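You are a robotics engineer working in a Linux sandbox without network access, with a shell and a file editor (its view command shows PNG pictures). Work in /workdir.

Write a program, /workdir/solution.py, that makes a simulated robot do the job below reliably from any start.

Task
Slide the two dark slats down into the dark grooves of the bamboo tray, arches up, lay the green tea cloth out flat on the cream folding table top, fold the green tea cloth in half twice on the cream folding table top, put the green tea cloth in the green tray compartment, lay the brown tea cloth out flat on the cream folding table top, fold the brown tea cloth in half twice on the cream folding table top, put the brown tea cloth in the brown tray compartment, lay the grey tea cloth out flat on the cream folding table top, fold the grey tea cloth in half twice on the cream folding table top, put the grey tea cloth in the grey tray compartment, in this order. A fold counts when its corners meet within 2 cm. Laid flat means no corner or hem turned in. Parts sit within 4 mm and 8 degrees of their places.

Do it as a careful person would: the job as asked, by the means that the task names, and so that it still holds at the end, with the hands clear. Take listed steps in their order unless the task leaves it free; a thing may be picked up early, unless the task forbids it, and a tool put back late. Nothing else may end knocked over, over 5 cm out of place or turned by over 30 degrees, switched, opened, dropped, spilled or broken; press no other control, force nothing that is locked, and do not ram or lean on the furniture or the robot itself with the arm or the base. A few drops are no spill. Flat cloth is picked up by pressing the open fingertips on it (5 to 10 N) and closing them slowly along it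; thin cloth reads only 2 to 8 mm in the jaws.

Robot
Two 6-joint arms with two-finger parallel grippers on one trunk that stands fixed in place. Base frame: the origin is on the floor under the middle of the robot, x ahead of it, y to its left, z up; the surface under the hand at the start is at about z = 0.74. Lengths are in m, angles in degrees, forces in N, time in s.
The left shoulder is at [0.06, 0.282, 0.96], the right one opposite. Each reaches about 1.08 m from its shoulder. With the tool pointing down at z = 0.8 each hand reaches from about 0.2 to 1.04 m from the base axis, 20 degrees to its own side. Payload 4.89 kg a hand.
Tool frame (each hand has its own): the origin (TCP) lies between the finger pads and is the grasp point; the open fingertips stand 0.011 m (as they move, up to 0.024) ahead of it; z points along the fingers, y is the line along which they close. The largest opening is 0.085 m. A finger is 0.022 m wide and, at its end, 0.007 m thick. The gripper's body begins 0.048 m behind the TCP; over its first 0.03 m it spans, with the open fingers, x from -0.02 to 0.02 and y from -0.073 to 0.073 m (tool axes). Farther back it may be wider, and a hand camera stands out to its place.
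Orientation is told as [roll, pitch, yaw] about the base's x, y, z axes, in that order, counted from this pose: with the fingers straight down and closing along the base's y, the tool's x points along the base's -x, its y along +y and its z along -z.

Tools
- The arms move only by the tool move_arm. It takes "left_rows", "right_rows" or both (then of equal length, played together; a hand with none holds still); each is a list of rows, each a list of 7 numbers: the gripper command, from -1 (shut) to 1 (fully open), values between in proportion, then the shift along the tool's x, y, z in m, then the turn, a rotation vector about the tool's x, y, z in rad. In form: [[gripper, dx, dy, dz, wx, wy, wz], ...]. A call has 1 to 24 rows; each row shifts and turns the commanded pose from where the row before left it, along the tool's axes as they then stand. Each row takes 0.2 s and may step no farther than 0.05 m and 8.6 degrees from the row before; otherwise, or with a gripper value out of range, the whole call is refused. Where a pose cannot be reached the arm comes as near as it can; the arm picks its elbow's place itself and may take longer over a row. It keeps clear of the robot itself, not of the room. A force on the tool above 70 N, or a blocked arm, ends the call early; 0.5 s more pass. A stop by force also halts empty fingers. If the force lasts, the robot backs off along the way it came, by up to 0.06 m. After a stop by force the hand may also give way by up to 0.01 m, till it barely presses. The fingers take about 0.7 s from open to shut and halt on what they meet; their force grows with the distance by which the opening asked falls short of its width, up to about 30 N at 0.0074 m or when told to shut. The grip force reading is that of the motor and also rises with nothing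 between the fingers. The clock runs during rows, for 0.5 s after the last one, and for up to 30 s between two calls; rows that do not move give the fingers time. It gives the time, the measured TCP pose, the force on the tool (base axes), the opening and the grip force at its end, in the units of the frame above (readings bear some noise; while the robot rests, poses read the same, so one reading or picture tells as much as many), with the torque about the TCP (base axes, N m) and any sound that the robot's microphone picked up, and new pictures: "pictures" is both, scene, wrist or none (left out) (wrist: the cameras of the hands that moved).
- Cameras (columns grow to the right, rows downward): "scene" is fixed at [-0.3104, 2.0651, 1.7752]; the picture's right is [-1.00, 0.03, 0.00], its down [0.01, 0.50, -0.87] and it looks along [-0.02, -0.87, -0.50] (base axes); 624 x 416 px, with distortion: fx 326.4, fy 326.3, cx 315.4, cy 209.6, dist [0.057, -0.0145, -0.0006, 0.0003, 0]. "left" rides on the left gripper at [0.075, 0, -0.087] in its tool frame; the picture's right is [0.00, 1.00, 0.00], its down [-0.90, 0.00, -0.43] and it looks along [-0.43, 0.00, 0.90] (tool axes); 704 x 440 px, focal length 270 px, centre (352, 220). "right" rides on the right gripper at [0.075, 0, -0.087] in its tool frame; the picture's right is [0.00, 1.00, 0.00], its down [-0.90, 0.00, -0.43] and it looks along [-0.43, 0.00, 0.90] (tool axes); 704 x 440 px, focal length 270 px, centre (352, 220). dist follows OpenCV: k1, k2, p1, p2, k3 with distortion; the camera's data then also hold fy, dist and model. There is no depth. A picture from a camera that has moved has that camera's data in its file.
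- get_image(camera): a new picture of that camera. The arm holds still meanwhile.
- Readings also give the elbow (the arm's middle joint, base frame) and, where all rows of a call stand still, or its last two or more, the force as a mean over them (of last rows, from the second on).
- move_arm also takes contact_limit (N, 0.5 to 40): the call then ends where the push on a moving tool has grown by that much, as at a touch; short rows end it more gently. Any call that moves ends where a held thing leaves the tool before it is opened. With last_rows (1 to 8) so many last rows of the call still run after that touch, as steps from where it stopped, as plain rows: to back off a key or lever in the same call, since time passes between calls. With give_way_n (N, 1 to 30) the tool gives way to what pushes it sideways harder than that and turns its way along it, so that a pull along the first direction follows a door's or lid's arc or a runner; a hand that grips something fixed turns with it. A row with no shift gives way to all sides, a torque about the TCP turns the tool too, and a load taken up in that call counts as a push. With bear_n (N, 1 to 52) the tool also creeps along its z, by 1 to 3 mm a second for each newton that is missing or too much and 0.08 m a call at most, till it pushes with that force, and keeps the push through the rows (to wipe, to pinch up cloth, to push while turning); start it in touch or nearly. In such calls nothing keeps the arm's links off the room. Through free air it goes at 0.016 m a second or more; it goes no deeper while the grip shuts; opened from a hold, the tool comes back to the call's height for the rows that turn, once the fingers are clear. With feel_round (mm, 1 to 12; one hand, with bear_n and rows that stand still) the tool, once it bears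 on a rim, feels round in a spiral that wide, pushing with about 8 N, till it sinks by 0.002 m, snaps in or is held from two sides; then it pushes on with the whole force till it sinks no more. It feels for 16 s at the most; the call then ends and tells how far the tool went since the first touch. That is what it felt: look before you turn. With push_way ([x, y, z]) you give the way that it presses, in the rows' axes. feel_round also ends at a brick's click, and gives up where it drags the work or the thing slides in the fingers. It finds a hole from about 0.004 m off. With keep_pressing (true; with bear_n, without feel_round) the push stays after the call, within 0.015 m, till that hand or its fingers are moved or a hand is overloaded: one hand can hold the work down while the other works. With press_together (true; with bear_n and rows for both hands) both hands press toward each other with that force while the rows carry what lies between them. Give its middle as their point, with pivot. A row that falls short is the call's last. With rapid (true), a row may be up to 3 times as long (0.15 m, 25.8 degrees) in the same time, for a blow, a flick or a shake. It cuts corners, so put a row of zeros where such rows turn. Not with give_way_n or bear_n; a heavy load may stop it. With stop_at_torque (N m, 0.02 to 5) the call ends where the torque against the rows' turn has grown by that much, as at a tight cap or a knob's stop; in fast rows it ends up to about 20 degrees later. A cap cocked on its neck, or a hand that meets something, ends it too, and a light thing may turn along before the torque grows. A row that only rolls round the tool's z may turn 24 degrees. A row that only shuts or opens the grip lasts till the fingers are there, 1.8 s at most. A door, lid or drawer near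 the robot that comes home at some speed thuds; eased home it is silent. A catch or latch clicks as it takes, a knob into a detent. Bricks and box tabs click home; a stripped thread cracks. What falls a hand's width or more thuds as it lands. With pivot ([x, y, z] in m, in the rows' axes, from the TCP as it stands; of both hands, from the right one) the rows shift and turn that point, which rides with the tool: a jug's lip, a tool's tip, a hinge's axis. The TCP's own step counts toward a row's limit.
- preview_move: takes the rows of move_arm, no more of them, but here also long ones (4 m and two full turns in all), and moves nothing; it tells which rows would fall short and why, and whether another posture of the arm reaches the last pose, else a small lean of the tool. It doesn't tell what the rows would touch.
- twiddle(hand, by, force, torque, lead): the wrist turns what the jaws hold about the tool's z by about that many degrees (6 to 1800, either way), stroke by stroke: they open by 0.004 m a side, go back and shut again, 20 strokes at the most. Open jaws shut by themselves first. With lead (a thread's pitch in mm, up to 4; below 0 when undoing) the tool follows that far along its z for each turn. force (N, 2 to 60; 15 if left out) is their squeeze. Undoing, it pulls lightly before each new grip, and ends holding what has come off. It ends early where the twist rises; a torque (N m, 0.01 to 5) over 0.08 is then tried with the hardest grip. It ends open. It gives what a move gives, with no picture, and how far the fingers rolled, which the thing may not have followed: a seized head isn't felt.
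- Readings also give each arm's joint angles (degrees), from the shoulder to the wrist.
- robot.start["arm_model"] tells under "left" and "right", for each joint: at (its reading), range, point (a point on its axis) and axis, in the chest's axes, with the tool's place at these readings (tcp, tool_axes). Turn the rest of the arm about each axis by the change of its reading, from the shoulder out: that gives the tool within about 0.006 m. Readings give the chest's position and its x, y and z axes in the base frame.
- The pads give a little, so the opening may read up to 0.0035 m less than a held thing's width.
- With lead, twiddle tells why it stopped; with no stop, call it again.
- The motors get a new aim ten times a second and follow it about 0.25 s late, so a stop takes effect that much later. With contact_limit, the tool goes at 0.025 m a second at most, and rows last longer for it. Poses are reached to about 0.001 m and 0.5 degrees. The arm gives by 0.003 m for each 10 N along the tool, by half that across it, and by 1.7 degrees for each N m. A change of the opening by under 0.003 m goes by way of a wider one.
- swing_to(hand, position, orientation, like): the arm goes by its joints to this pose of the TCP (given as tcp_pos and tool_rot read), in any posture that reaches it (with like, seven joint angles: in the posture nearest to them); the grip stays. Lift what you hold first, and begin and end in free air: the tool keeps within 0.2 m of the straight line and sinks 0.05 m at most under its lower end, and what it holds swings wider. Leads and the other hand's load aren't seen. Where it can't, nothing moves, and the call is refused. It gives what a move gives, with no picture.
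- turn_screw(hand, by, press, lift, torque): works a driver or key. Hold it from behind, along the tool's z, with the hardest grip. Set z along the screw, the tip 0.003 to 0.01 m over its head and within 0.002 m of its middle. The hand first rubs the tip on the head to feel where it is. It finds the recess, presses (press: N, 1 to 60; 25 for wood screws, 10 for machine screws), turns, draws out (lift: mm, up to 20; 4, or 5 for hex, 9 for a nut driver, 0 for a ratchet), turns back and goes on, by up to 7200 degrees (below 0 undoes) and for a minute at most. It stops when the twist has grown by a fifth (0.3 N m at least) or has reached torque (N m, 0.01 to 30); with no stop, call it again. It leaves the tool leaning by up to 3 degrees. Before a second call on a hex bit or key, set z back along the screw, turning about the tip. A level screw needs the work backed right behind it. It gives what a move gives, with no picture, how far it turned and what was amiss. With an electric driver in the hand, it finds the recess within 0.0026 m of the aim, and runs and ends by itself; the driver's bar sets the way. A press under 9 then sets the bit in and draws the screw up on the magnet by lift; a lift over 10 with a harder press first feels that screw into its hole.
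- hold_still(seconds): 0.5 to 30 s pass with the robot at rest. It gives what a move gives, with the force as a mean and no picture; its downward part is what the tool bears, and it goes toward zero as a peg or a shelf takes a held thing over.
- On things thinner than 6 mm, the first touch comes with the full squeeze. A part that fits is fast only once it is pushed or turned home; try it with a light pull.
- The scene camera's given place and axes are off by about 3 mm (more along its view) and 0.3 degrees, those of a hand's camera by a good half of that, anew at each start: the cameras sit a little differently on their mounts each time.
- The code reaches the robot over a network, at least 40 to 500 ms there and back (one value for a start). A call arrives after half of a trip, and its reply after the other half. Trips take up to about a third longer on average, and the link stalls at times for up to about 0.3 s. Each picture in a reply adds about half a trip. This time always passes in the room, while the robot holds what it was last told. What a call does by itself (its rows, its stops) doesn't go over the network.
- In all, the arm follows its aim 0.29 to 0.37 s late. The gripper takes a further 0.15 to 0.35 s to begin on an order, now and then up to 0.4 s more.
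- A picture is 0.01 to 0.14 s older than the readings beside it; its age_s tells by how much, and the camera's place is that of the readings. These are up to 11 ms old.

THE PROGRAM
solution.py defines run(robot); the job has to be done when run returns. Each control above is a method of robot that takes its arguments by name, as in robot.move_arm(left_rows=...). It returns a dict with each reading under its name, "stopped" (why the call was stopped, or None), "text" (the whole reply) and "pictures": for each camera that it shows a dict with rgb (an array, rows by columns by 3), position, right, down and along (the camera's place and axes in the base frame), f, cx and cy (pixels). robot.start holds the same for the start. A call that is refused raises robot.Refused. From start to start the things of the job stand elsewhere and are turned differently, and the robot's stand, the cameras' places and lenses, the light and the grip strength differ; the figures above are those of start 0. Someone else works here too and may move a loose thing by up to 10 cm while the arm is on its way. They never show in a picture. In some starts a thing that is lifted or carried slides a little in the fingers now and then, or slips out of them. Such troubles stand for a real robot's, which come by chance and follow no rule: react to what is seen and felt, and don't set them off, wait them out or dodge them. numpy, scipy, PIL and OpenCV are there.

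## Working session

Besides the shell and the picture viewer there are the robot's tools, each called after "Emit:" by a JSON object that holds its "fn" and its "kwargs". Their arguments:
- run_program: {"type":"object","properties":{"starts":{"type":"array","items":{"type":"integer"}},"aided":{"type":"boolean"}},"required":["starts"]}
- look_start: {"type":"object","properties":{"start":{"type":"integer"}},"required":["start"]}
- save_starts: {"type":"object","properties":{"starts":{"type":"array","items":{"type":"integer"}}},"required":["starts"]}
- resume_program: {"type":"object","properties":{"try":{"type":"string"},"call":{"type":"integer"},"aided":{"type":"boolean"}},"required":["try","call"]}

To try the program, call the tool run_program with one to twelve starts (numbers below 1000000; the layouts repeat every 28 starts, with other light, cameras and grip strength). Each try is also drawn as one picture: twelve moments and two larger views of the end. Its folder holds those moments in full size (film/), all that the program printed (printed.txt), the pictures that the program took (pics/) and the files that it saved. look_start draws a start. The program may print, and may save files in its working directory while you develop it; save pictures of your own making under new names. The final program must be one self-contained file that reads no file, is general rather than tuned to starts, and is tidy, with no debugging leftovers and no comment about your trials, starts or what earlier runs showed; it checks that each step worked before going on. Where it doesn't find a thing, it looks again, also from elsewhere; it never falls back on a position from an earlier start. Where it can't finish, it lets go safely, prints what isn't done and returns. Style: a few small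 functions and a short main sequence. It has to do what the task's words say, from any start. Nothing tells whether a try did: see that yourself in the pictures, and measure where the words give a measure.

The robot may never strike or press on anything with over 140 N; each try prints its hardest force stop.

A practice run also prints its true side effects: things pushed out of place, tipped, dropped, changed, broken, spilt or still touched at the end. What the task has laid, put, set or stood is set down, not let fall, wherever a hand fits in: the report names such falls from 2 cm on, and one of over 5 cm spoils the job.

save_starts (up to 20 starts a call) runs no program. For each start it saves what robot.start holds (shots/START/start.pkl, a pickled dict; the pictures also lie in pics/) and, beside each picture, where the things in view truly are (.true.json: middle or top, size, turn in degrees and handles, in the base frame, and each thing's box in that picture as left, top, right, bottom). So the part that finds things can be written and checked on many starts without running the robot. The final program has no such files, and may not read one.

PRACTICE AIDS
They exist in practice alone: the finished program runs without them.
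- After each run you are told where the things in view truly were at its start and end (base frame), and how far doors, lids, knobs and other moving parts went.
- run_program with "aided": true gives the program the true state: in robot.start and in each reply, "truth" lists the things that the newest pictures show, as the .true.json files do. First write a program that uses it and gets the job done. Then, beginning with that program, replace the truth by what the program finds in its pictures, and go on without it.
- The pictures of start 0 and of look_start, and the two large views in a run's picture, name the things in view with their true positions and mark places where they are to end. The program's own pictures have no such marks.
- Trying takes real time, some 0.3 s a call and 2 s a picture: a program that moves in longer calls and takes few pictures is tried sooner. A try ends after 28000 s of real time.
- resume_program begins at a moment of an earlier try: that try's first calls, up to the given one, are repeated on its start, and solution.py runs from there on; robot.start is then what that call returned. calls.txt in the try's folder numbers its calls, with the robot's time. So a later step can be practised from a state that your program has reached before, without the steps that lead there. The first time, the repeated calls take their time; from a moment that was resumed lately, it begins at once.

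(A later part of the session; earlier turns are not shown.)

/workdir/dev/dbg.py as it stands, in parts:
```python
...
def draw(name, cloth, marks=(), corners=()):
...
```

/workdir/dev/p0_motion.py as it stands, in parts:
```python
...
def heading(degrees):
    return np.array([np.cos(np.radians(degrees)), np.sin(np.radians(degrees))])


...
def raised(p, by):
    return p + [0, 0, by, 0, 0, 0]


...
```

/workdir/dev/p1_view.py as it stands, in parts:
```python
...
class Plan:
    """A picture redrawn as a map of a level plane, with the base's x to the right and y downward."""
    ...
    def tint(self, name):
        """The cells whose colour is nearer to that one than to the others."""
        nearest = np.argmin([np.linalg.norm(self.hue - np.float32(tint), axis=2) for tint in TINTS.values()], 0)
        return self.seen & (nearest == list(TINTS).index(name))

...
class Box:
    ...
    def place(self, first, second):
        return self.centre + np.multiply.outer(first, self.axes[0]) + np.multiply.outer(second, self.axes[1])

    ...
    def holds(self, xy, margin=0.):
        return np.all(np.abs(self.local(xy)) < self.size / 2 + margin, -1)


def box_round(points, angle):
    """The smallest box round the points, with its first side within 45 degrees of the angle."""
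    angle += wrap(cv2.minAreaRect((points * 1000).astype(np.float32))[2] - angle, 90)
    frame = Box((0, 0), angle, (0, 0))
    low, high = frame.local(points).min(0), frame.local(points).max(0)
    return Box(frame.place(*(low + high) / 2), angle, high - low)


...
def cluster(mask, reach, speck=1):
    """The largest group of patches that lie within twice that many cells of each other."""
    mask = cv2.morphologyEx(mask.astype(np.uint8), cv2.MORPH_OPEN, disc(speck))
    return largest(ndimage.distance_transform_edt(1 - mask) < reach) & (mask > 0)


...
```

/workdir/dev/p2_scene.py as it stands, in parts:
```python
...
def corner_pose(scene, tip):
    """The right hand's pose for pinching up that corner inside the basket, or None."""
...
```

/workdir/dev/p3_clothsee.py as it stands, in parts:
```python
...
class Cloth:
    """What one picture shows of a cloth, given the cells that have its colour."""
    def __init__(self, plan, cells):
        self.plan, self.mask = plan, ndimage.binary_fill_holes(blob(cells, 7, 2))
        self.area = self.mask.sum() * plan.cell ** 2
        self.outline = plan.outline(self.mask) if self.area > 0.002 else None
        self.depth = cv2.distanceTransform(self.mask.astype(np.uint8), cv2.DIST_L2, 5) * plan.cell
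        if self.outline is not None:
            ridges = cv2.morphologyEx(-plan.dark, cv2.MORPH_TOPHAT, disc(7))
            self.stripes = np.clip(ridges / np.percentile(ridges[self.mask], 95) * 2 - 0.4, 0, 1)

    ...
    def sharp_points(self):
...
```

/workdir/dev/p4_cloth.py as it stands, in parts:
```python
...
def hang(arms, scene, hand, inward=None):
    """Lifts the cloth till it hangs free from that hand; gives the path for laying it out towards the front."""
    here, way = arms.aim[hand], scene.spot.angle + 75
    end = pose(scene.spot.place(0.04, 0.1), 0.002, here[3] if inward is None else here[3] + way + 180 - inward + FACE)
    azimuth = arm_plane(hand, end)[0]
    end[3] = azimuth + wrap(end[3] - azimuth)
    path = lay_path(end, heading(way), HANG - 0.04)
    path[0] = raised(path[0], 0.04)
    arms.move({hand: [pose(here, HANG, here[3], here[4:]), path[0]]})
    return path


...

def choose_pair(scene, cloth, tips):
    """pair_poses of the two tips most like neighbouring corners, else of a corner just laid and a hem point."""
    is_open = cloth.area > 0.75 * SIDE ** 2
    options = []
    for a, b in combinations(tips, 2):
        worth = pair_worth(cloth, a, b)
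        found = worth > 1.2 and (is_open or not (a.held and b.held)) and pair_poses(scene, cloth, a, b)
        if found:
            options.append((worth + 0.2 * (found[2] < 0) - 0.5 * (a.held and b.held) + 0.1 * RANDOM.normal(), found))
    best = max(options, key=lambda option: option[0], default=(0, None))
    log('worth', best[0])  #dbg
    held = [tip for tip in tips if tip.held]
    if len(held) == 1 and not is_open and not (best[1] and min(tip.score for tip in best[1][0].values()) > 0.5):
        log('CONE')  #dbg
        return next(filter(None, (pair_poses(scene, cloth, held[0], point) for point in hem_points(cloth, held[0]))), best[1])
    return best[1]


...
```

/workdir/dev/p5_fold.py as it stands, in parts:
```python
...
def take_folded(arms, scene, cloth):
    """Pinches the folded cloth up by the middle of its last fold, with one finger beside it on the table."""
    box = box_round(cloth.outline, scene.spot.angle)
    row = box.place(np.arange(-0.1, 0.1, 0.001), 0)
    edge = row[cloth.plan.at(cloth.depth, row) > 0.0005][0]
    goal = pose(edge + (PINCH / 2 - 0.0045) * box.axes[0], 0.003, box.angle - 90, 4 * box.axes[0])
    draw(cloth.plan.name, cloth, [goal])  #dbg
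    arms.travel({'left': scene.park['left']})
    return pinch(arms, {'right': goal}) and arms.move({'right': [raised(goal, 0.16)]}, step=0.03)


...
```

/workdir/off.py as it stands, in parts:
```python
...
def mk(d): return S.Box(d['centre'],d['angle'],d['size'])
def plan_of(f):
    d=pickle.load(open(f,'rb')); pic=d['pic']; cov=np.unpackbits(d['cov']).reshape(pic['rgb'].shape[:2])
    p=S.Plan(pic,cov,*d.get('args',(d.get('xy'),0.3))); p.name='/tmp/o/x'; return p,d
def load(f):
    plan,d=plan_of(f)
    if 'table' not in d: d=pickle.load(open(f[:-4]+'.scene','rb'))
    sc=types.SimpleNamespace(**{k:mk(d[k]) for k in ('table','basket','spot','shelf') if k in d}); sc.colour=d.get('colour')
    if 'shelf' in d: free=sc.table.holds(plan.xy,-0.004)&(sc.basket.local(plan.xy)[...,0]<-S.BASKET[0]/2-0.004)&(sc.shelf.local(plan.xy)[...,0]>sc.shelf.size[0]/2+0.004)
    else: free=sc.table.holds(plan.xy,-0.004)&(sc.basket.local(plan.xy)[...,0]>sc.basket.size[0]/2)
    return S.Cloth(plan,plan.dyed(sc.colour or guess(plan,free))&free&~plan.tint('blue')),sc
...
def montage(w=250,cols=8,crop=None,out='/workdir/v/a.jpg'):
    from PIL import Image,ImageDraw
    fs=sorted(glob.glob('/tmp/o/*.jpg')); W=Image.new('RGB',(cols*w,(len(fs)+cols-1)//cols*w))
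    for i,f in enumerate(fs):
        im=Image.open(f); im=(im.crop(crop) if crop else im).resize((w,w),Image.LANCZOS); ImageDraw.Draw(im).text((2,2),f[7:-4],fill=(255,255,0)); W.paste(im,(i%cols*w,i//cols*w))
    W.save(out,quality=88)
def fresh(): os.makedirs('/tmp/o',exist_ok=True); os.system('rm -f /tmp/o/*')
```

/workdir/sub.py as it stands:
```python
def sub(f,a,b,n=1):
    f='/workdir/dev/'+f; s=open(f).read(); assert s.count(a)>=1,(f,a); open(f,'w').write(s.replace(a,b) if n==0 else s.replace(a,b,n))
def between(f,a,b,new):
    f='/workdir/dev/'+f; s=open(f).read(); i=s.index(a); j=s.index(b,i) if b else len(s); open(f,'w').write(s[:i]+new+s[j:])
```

```bash
cd /workdir; cat > /tmp/ed.py <<'EOF'
from sub import *
f='p4_cloth.py'
sub(f,"def choose_pair(scene, cloth, tips):","def choose_pair(scene, cloth, tips, is_cone):")
sub(f,"if len(held) == 1 and not is_open and not","if is_cone and held and not is_open and not")
sub(f,"choose_pair(scene, cloth, tips)\n        if choice","choose_pair(scene, cloth, tips, len(laid) == 1)\n        if choice")
f='p5_fold.py'
sub(f,"raised(goal, 0.16)","raised(goal, 0.19)")
sub(f,"raised(path[0], 0.04)","raised(path[0], 0.065)")
sub('p3_clothsee.py',"ridges / np.percentile(ridges[self.mask], 95) * 2","ridges / max(0.1, np.percentile(ridges[self.mask], 95)) * 2")
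EOF
PYTHONPATH=/workdir python3 /tmp/ed.py; ./build.sh dev/e10.py
cat > /tmp/t.py <<'EOF'
from off import *
fresh()
for st in (0,3,7,11,13,21):
    plan1,d=plan_of(f'runs/013_start{st}/k002_left.pkl')
    blue=S.cluster(plan1.tint('blue')&(plan1.xy@S.heading(135)<-0.16)&(plan1.xy@S.heading(135)>-0.85),40); B=S.box_round(plan1.xy[blue],45)
    d=pickle.load(open(f'runs/013_start{st}/k004_left.scene','rb')); B=mk(d['basket'])
    d=pickle.load(open(f'runs/013_start{st}/k003_right.pkl','rb')); pic=d['pic']; cov=np.unpackbits(d['cov']).reshape(pic['rgb'].shape[:2])
    for col,v in (('green',.17),('brown',0),('grey',-.17)):
        plan=S.Plan(pic,cov,B.place(0,v),0.2,0.005)
        c=S.Cloth(plan,plan.tint(col)&B.holds(plan.xy,-0.004)); tips=c.sharp_points(); sc=types.SimpleNamespace(basket=B)
        g=[S.corner_pose(sc,t) for t in sorted(tips,key=lambda t:-t.score)]; g=[x for x in g if x is not None][:1]
        S.draw(f'/tmp/o/{col}{st}',c,g,tips)
montage(330,6,(60,60,340,340))
EOF
PYTHONPATH=/workdir python3 /tmp/t.py
```

```text
Traceback (most recent call last):
  File "/tmp/t.py", line 1, in <module>
    from off import *
  File "/workdir/off.py", line 2, in <module>
    import sys,glob,pickle,types,numpy as np,cv2,time,os
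ModuleNotFoundError: No module named 'cv2'
```

View /workdir/v/a.jpg

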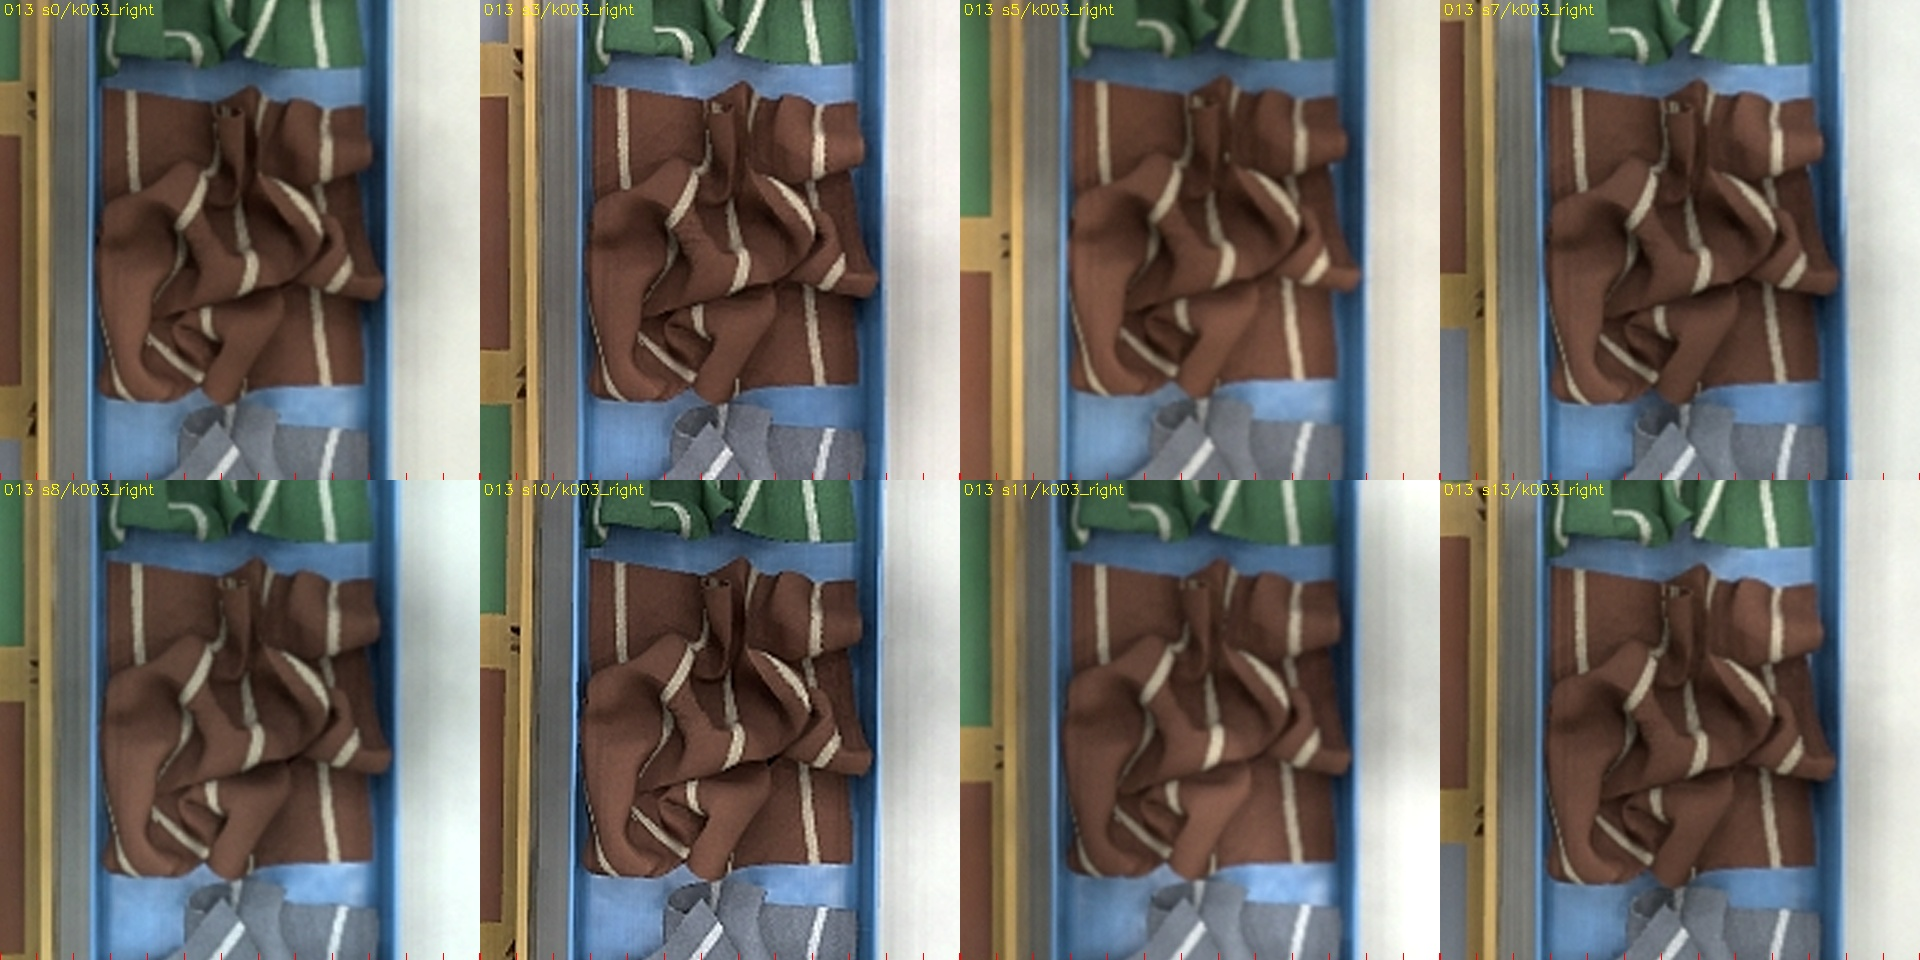

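```bash
cd /workdir; python3 - < /tmp/t.py
```

```text
(no output)
```

View /workdir/v/a.jpg

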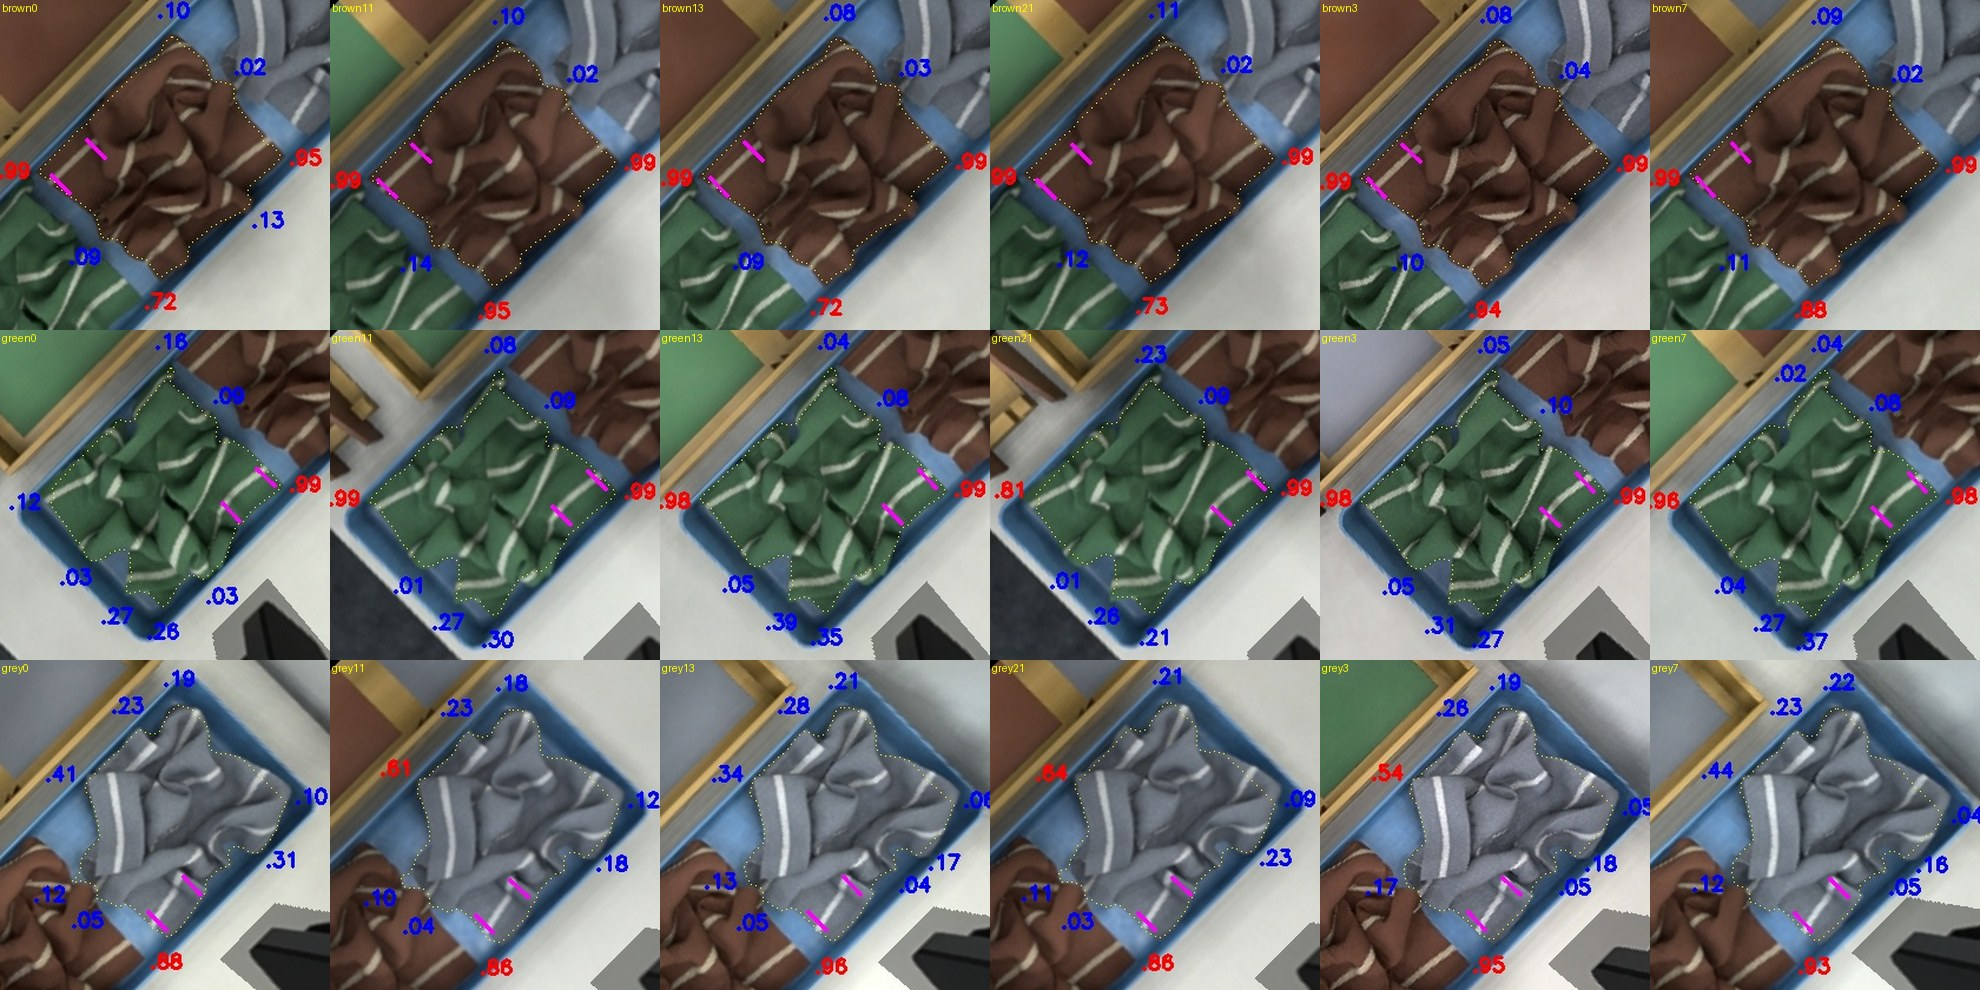

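```bash
cd /workdir; for s in 3 13 26; do mkdir -p /tmp/start$s; (cd /tmp/start$s; rm -f *; python3 /workdir/faketest.py; grep -c . log.txt; grep -E 'ROOM|END|room' log.txt | cut -c1-150| head); done
```

```text
200
room 0.018 [np.True_, np.True_]
END Cap()
262
room 0.018 [np.True_, np.True_]
  #127 t253 n8 2.5/0s L 0.695 -0.053 h0.338 y-135 l10 w85.0 ROOM -0.000
room 0.018 [np.True_, np.True_]
END Cap()
199
room 0.018 [np.True_, np.True_]
END Cap()
```

Emit:
{"fn": "run_program", "kwargs": {"starts": [0,3,5,7,8,10,11,13,14,18,21,26], "aided": true}}

```text
start 0: the program ran to its end; ended at 292 s after 148 calls; force stops 0; side effects: none; picture: runs/014_start0/film.png
truly, at the start (base frame, m): bamboo tray middle [0.651, -0.229, 0.756], turned -135.0 degrees; dark slat middle [0.419, 0.003, 0.765], turned -135.0 degrees; dark slat middle [0.447, -0.025, 0.765], turned -135.0 degrees; green tea cloth middle [0.67, 0.042, 0.758]; cream folding table top top [0.992, 0.152, 0.74], turned -135.0 degrees; green tray compartment top [0.534, -0.112, 0.747], turned -135.0 degrees; brown tea cloth middle [0.787, -0.087, 0.758]; brown tray compartment top [0.651, -0.229, 0.747], turned -135.0 degrees; grey tea cloth middle [0.904, -0.209, 0.761]; grey tray compartment top [0.767, -0.346, 0.747], turned -135.0 degrees; narrow basket middle [0.785, -0.081, 0.757], turned -137.0 degrees
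truly, at the end (base frame, m): bamboo tray middle [0.651, -0.229, 0.756], turned -135.0 degrees; dark slat middle [0.419, 0.003, 0.765], turned -135.0 degrees; dark slat middle [0.447, -0.025, 0.765], turned -135.0 degrees; green tea cloth middle [0.535, -0.096, 0.761]; cream folding table top top [0.992, 0.152, 0.74], turned -135.0 degrees; green tray compartment top [0.534, -0.112, 0.747], turned -135.0 degrees; brown tea cloth middle [0.746, -0.009, 0.758]; brown tray compartment top [0.651, -0.229, 0.747], turned -135.0 degrees; grey tea cloth middle [0.87, -0.126, 0.761]; narrow basket middle [0.745, -0.004, 0.757], turned -134.0 degrees

start 3: the program ran to its end; ended at 345 s after 161 calls; force stops 0; side effects: none; picture: runs/014_start3/film.png
truly, at the start (base frame, m): bamboo tray middle [0.628, -0.225, 0.756], turned 45.0 degrees; dark slat middle [0.448, -0.021, 0.761], turned -135.0 degrees; dark slat middle [0.412, 0.01, 0.765], turned -135.0 degrees; green tea cloth middle [0.734, 0.107, 0.758]; cream folding table top top [0.957, 0.188, 0.74], turned -135.0 degrees; green tray compartment top [0.745, -0.341, 0.747], turned 45.0 degrees; brown tea cloth middle [0.847, -0.025, 0.758]; brown tray compartment top [0.628, -0.225, 0.747], turned 45.0 degrees; grey tea cloth middle [0.961, -0.15, 0.761]; grey tray compartment top [0.51, -0.109, 0.747], turned 45.0 degrees
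truly, at the end (base frame, m): bamboo tray middle [0.628, -0.225, 0.756], turned 45.0 degrees; dark slat middle [0.448, -0.021, 0.761], turned -135.0 degrees; dark slat middle [0.412, 0.01, 0.765], turned -135.0 degrees; green tea cloth middle [0.736, -0.343, 0.754]; cream folding table top top [0.957, 0.188, 0.74], turned -135.0 degrees; green tray compartment top [0.745, -0.341, 0.747], turned 45.0 degrees; brown tea cloth middle [0.973, 0.287, 0.758]; brown tray compartment top [0.628, -0.225, 0.747], turned 45.0 degrees; grey tea cloth middle [1.094, 0.169, 0.761]; grey tray compartment top [0.51, -0.109, 0.747], turned 45.0 degrees; narrow basket middle [0.971, 0.293, 0.757], turned -135.0 degrees

start 5: the program ran to its end; ended at 275 s after 149 calls; force stops 0; side effects: none; picture: runs/014_start5/film.png
truly, at the start (base frame, m): bamboo tray middle [0.683, -0.207, 0.756], turned -135.0 degrees; dark slat middle [0.442, 0.061, 0.761], turned -137.0 degrees; dark slat middle [0.482, 0.01, 0.765], turned -135.0 degrees; green tea cloth middle [0.715, 0.19, 0.758]; cream folding table top top [1.028, 0.188, 0.74], turned -135.0 degrees; green tray compartment top [0.566, -0.091, 0.747], turned -135.0 degrees; brown tea cloth middle [0.825, 0.055, 0.758]; brown tray compartment top [0.683, -0.207, 0.747], turned -135.0 degrees; grey tea cloth middle [0.936, -0.073, 0.761]; grey tray compartment top [0.8, -0.323, 0.747], turned -135.0 degrees; narrow basket middle [0.824, 0.061, 0.757], turned -140.0 degrees
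truly, at the end (base frame, m): bamboo tray middle [0.683, -0.207, 0.756], turned -135.0 degrees; dark slat middle [0.442, 0.061, 0.761], turned -137.0 degrees; dark slat middle [0.482, 0.01, 0.765], turned -135.0 degrees; green tea cloth middle [0.559, -0.085, 0.757]; cream folding table top top [1.028, 0.188, 0.74], turned -135.0 degrees; green tray compartment top [0.566, -0.091, 0.747], turned -135.0 degrees; brown tea cloth middle [0.775, 0.019, 0.758]; brown tray compartment top [0.683, -0.207, 0.747], turned -135.0 degrees; grey tea cloth middle [0.898, -0.097, 0.761]; narrow basket middle [0.773, 0.024, 0.757], turned -134.0 degrees

start 7: the program ran to its end; ended at 368 s after 159 calls; force stops 0; side effects: none; picture: runs/014_start7/film.png
truly, at the start (base frame, m): bamboo tray middle [0.634, -0.222, 0.756], turned -134.0 degrees; dark slat middle [0.419, 0.003, 0.765], turned -135.0 degrees; dark slat middle [0.455, -0.018, 0.765], turned -135.0 degrees; green tea cloth middle [0.781, 0.092, 0.758]; cream folding table top top [0.992, 0.152, 0.74], turned -135.0 degrees; green tray compartment top [0.516, -0.106, 0.747], turned -134.0 degrees; brown tea cloth middle [0.864, -0.061, 0.758]; brown tray compartment top [0.634, -0.222, 0.747], turned -134.0 degrees; grey tea cloth middle [0.95, -0.207, 0.761]; grey tray compartment top [0.752, -0.338, 0.747], turned -134.0 degrees
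truly, at the end (base frame, m): bamboo tray middle [0.634, -0.222, 0.756], turned -134.0 degrees; dark slat middle [0.419, 0.003, 0.765], turned -135.0 degrees; dark slat middle [0.455, -0.018, 0.765], turned -135.0 degrees; green tea cloth middle [0.508, -0.11, 0.757]; cream folding table top top [0.992, 0.152, 0.74], turned -135.0 degrees; green tray compartment top [0.516, -0.106, 0.747], turned -134.0 degrees; brown tea cloth middle [1.012, 0.259, 0.758]; brown tray compartment top [0.634, -0.222, 0.747], turned -134.0 degrees; grey tea cloth middle [1.134, 0.142, 0.761]; grey tray compartment top [0.752, -0.338, 0.747], turned -134.0 degrees; narrow basket middle [1.01, 0.265, 0.757], turned -135.0 degrees

start 8: the program ran to its end; ended at 342 s after 157 calls; force stops 0; side effects: none; picture: runs/014_start8/film.png
truly, at the start (base frame, m): bamboo tray middle [0.649, -0.233, 0.756], turned -135.0 degrees; dark slat middle [0.419, 0.003, 0.765], turned -135.0 degrees; dark slat middle [0.447, -0.025, 0.765], turned -135.0 degrees; green tea cloth middle [0.709, 0.145, 0.758]; cream folding table top top [0.992, 0.152, 0.74], turned -135.0 degrees; green tray compartment top [0.532, -0.117, 0.747], turned -135.0 degrees; brown tea cloth middle [0.803, -0.002, 0.758]; brown tray compartment top [0.649, -0.233, 0.747], turned -135.0 degrees; grey tea cloth middle [0.898, -0.142, 0.761]; grey tray compartment top [0.766, -0.349, 0.747], turned -135.0 degrees; narrow basket middle [0.802, 0.004, 0.757], turned -147.0 degrees
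truly, at the end (base frame, m): bamboo tray middle [0.649, -0.233, 0.756], turned -135.0 degrees; dark slat middle [0.419, 0.003, 0.765], turned -135.0 degrees; dark slat middle [0.447, -0.025, 0.765], turned -135.0 degrees; green tea cloth middle [0.891, 0.384, 0.758]; cream folding table top top [0.992, 0.152, 0.74], turned -135.0 degrees; green tray compartment top [0.532, -0.117, 0.747], turned -135.0 degrees; brown tea cloth middle [0.651, -0.235, 0.754]; brown tray compartment top [0.649, -0.233, 0.747], turned -135.0 degrees; grey tea cloth middle [0.709, 0.089, 0.744]; grey tray compartment top [0.766, -0.349, 0.747], turned -135.0 degrees

start 10: the program ran to its end; ended at 383 s after 173 calls; force stops 0; side effects: tc grey is still touched; picture: runs/014_start10/film.png
truly, at the start (base frame, m): bamboo tray middle [0.633, -0.227, 0.756], turned -136.0 degrees; dark slat middle [0.419, 0.003, 0.765], turned -135.0 degrees; dark slat middle [0.447, -0.025, 0.765], turned -135.0 degrees; green tea cloth middle [0.675, 0.103, 0.758]; cream folding table top top [0.992, 0.152, 0.74], turned -135.0 degrees; green tray compartment top [0.518, -0.109, 0.747], turned -136.0 degrees; brown tea cloth middle [0.821, 0.008, 0.758]; brown tray compartment top [0.633, -0.227, 0.747], turned -136.0 degrees; grey tea cloth middle [0.965, -0.08, 0.761]; grey tray compartment top [0.748, -0.345, 0.747], turned -136.0 degrees; narrow basket middle [0.818, 0.013, 0.757], turned -123.0 degrees
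truly, at the end (base frame, m): bamboo tray middle [0.633, -0.227, 0.756], turned -136.0 degrees; dark slat middle [0.419, 0.003, 0.765], turned -135.0 degrees; dark slat middle [0.447, -0.025, 0.765], turned -135.0 degrees; green tea cloth middle [0.888, 0.381, 0.758]; cream folding table top top [0.992, 0.152, 0.74], turned -135.0 degrees; green tray compartment top [0.518, -0.109, 0.747], turned -136.0 degrees; brown tea cloth middle [0.628, -0.23, 0.754]; brown tray compartment top [0.633, -0.227, 0.747], turned -136.0 degrees; grey tea cloth middle [0.692, 0.154, 0.75]; grey tray compartment top [0.748, -0.345, 0.747], turned -136.0 degrees; narrow basket middle [1.009, 0.263, 0.757], turned -135.0 degrees

start 11: the program ran to its end; ended at 334 s after 162 calls; force stops 0; side effects: tc grey is still touched; picture: runs/014_start11/film.png
truly, at the start (base frame, m): bamboo tray middle [0.591, -0.171, 0.756], turned -135.0 degrees; dark slat middle [0.348, 0.074, 0.765], turned -135.0 degrees; dark slat middle [0.376, 0.045, 0.765], turned -135.0 degrees; green tea cloth middle [0.623, 0.243, 0.758]; cream folding table top top [0.922, 0.223, 0.74], turned -135.0 degrees; green tray compartment top [0.475, -0.055, 0.747], turned -135.0 degrees; brown tea cloth middle [0.72, 0.098, 0.758]; brown tray compartment top [0.591, -0.171, 0.747], turned -135.0 degrees; grey tea cloth middle [0.818, -0.04, 0.761]; grey tray compartment top [0.708, -0.288, 0.747], turned -135.0 degrees; narrow basket middle [0.719, 0.104, 0.757], turned -146.0 degrees
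truly, at the end (base frame, m): bamboo tray middle [0.591, -0.171, 0.756], turned -135.0 degrees; dark slat middle [0.348, 0.074, 0.765], turned -135.0 degrees; dark slat middle [0.376, 0.045, 0.765], turned -135.0 degrees; green tea cloth middle [0.825, 0.458, 0.758]; cream folding table top top [0.922, 0.223, 0.74], turned -135.0 degrees; green tray compartment top [0.475, -0.055, 0.747], turned -135.0 degrees; brown tea cloth middle [0.577, -0.176, 0.755]; brown tray compartment top [0.591, -0.171, 0.747], turned -135.0 degrees; grey tea cloth middle [0.648, 0.196, 0.752]; narrow basket middle [0.945, 0.339, 0.757], turned -135.0 degrees

start 13: the program ran to its end; ended at 348 s after 146 calls; force stops 0; side effects: none; picture: runs/014_start13/film.png
truly, at the start (base frame, m): bamboo tray middle [0.644, -0.241, 0.756], turned -136.0 degrees; dark slat middle [0.419, 0.003, 0.765], turned -135.0 degrees; dark slat middle [0.447, -0.025, 0.765], turned -135.0 degrees; green tea cloth middle [0.78, 0.086, 0.758]; cream folding table top top [0.992, 0.152, 0.74], turned -135.0 degrees; green tray compartment top [0.528, -0.124, 0.747], turned -136.0 degrees; brown tea cloth middle [0.886, -0.053, 0.758]; brown tray compartment top [0.644, -0.241, 0.747], turned -136.0 degrees; grey tea cloth middle [0.993, -0.184, 0.761]; grey tray compartment top [0.759, -0.359, 0.747], turned -136.0 degrees; narrow basket middle [0.885, -0.047, 0.757], turned -142.0 degrees
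truly, at the end (base frame, m): bamboo tray middle [0.644, -0.241, 0.756], turned -136.0 degrees; dark slat middle [0.419, 0.003, 0.765], turned -135.0 degrees; dark slat middle [0.447, -0.025, 0.765], turned -135.0 degrees; green tea cloth middle [0.889, 0.376, 0.758]; cream folding table top top [0.992, 0.152, 0.74], turned -135.0 degrees; green tray compartment top [0.528, -0.124, 0.747], turned -136.0 degrees; brown tea cloth middle [0.703, 0.113, 0.75]; brown tray compartment top [0.644, -0.241, 0.747], turned -136.0 degrees; grey tea cloth middle [1.132, 0.133, 0.761]; grey tray compartment top [0.759, -0.359, 0.747], turned -136.0 degrees

start 14: the program ran to its end; ended at 338 s after 162 calls; force stops 0; side effects: tc green is still touched; picture: runs/014_start14/film.png
truly, at the start (base frame, m): bamboo tray middle [0.615, -0.123, 0.756], turned -135.0 degrees; dark slat middle [0.383, 0.109, 0.765], turned -135.0 degrees; dark slat middle [0.412, 0.081, 0.765], turned -135.0 degrees; green tea cloth middle [0.601, 0.172, 0.758]; cream folding table top top [0.957, 0.258, 0.74], turned -135.0 degrees; green tray compartment top [0.499, -0.006, 0.747], turned -135.0 degrees; brown tea cloth middle [0.731, 0.056, 0.758]; brown tray compartment top [0.615, -0.123, 0.747], turned -135.0 degrees; grey tea cloth middle [0.861, -0.052, 0.761]; grey tray compartment top [0.732, -0.24, 0.747], turned -135.0 degrees; narrow basket middle [0.729, 0.062, 0.757], turned -131.0 degrees
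truly, at the end (base frame, m): bamboo tray middle [0.615, -0.123, 0.756], turned -135.0 degrees; dark slat middle [0.383, 0.109, 0.765], turned -135.0 degrees; dark slat middle [0.412, 0.081, 0.765], turned -135.0 degrees; green tea cloth middle [0.709, 0.189, 0.749]; cream folding table top top [0.957, 0.258, 0.74], turned -135.0 degrees; brown tea cloth middle [0.983, 0.366, 0.758]; brown tray compartment top [0.615, -0.123, 0.747], turned -135.0 degrees; grey tea cloth middle [0.728, -0.246, 0.756]; grey tray compartment top [0.732, -0.24, 0.747], turned -135.0 degrees; narrow basket middle [0.981, 0.371, 0.757], turned -135.0 degrees

start 18: the program ran to its end; ended at 373 s after 173 calls; force stops 0; side effects: tc green is still touched; picture: runs/014_start18/film.png
truly, at the start (base frame, m): bamboo tray middle [0.615, -0.194, 0.756], turned -135.0 degrees; dark slat middle [0.383, 0.038, 0.765], turned -135.0 degrees; dark slat middle [0.412, 0.01, 0.765], turned -135.0 degrees; green tea cloth middle [0.651, 0.194, 0.758]; cream folding table top top [0.957, 0.188, 0.74], turned -135.0 degrees; green tray compartment top [0.499, -0.077, 0.747], turned -135.0 degrees; brown tea cloth middle [0.78, 0.077, 0.758]; brown tray compartment top [0.615, -0.194, 0.747], turned -135.0 degrees; grey tea cloth middle [0.909, -0.033, 0.761]; grey tray compartment top [0.732, -0.31, 0.747], turned -135.0 degrees; narrow basket middle [0.778, 0.083, 0.757], turned -132.0 degrees
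truly, at the end (base frame, m): bamboo tray middle [0.615, -0.194, 0.756], turned -135.0 degrees; dark slat middle [0.383, 0.038, 0.765], turned -135.0 degrees; dark slat middle [0.412, 0.01, 0.765], turned -135.0 degrees; green tea cloth middle [0.671, 0.123, 0.746]; cream folding table top top [0.957, 0.188, 0.74], turned -135.0 degrees; green tray compartment top [0.499, -0.077, 0.747], turned -135.0 degrees; brown tea cloth middle [0.982, 0.297, 0.758]; brown tray compartment top [0.615, -0.194, 0.747], turned -135.0 degrees; grey tea cloth middle [0.728, -0.312, 0.755]; grey tray compartment top [0.732, -0.31, 0.747], turned -135.0 degrees; narrow basket middle [0.98, 0.303, 0.757], turned -135.0 degrees

start 21: the program ran to its end; ended at 337 s after 139 calls; force stops 0; side effects: none; picture: runs/014_start21/film.png
truly, at the start (base frame, m): bamboo tray middle [0.591, -0.176, 0.756], turned -135.0 degrees; dark slat middle [0.348, 0.074, 0.765], turned -135.0 degrees; dark slat middle [0.392, 0.016, 0.761], turned -139.0 degrees; green tea cloth middle [0.629, 0.249, 0.758]; cream folding table top top [0.922, 0.223, 0.74], turned -135.0 degrees; green tray compartment top [0.474, -0.06, 0.747], turned -135.0 degrees; brown tea cloth middle [0.728, 0.105, 0.758]; brown tray compartment top [0.591, -0.176, 0.747], turned -135.0 degrees; grey tea cloth middle [0.827, -0.031, 0.761]; grey tray compartment top [0.708, -0.292, 0.747], turned -135.0 degrees; narrow basket middle [0.727, 0.111, 0.757], turned -145.0 degrees
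truly, at the end (base frame, m): bamboo tray middle [0.591, -0.176, 0.756], turned -135.0 degrees; dark slat middle [0.348, 0.074, 0.765], turned -135.0 degrees; dark slat middle [0.392, 0.016, 0.761], turned -139.0 degrees; green tea cloth middle [0.818, 0.455, 0.758]; cream folding table top top [0.922, 0.223, 0.74], turned -135.0 degrees; green tray compartment top [0.474, -0.06, 0.747], turned -135.0 degrees; brown tea cloth middle [0.941, 0.331, 0.758]; brown tray compartment top [0.591, -0.176, 0.747], turned -135.0 degrees; grey tea cloth middle [0.675, 0.141, 0.747]; grey tray compartment top [0.708, -0.292, 0.747], turned -135.0 degrees

start 26: the program ran to its end; ended at 340 s after 149 calls; force stops 0; side effects: none; picture: runs/014_start26/film.png
truly, at the start (base frame, m): bamboo tray middle [0.655, -0.249, 0.756], turned -135.0 degrees; dark slat middle [0.419, 0.003, 0.765], turned -135.0 degrees; dark slat middle [0.465, -0.04, 0.761], turned -134.0 degrees; green tea cloth middle [0.673, 0.108, 0.758]; cream folding table top top [0.992, 0.152, 0.74], turned -135.0 degrees; green tray compartment top [0.538, -0.133, 0.747], turned -135.0 degrees; brown tea cloth middle [0.802, -0.008, 0.758]; brown tray compartment top [0.655, -0.249, 0.747], turned -135.0 degrees; grey tea cloth middle [0.932, -0.117, 0.761]; grey tray compartment top [0.773, -0.365, 0.747], turned -135.0 degrees; narrow basket middle [0.8, -0.002, 0.757], turned -131.0 degrees
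truly, at the end (base frame, m): bamboo tray middle [0.655, -0.249, 0.756], turned -135.0 degrees; dark slat middle [0.419, 0.003, 0.765], turned -135.0 degrees; dark slat middle [0.465, -0.04, 0.761], turned -134.0 degrees; green tea cloth middle [0.888, 0.379, 0.758]; cream folding table top top [0.992, 0.152, 0.74], turned -135.0 degrees; green tray compartment top [0.538, -0.133, 0.747], turned -135.0 degrees; brown tea cloth middle [1.01, 0.255, 0.758]; brown tray compartment top [0.655, -0.249, 0.747], turned -135.0 degrees; grey tea cloth middle [0.805, 0.05, 0.748]; grey tray compartment top [0.773, -0.365, 0.747], turned -135.0 degrees
```

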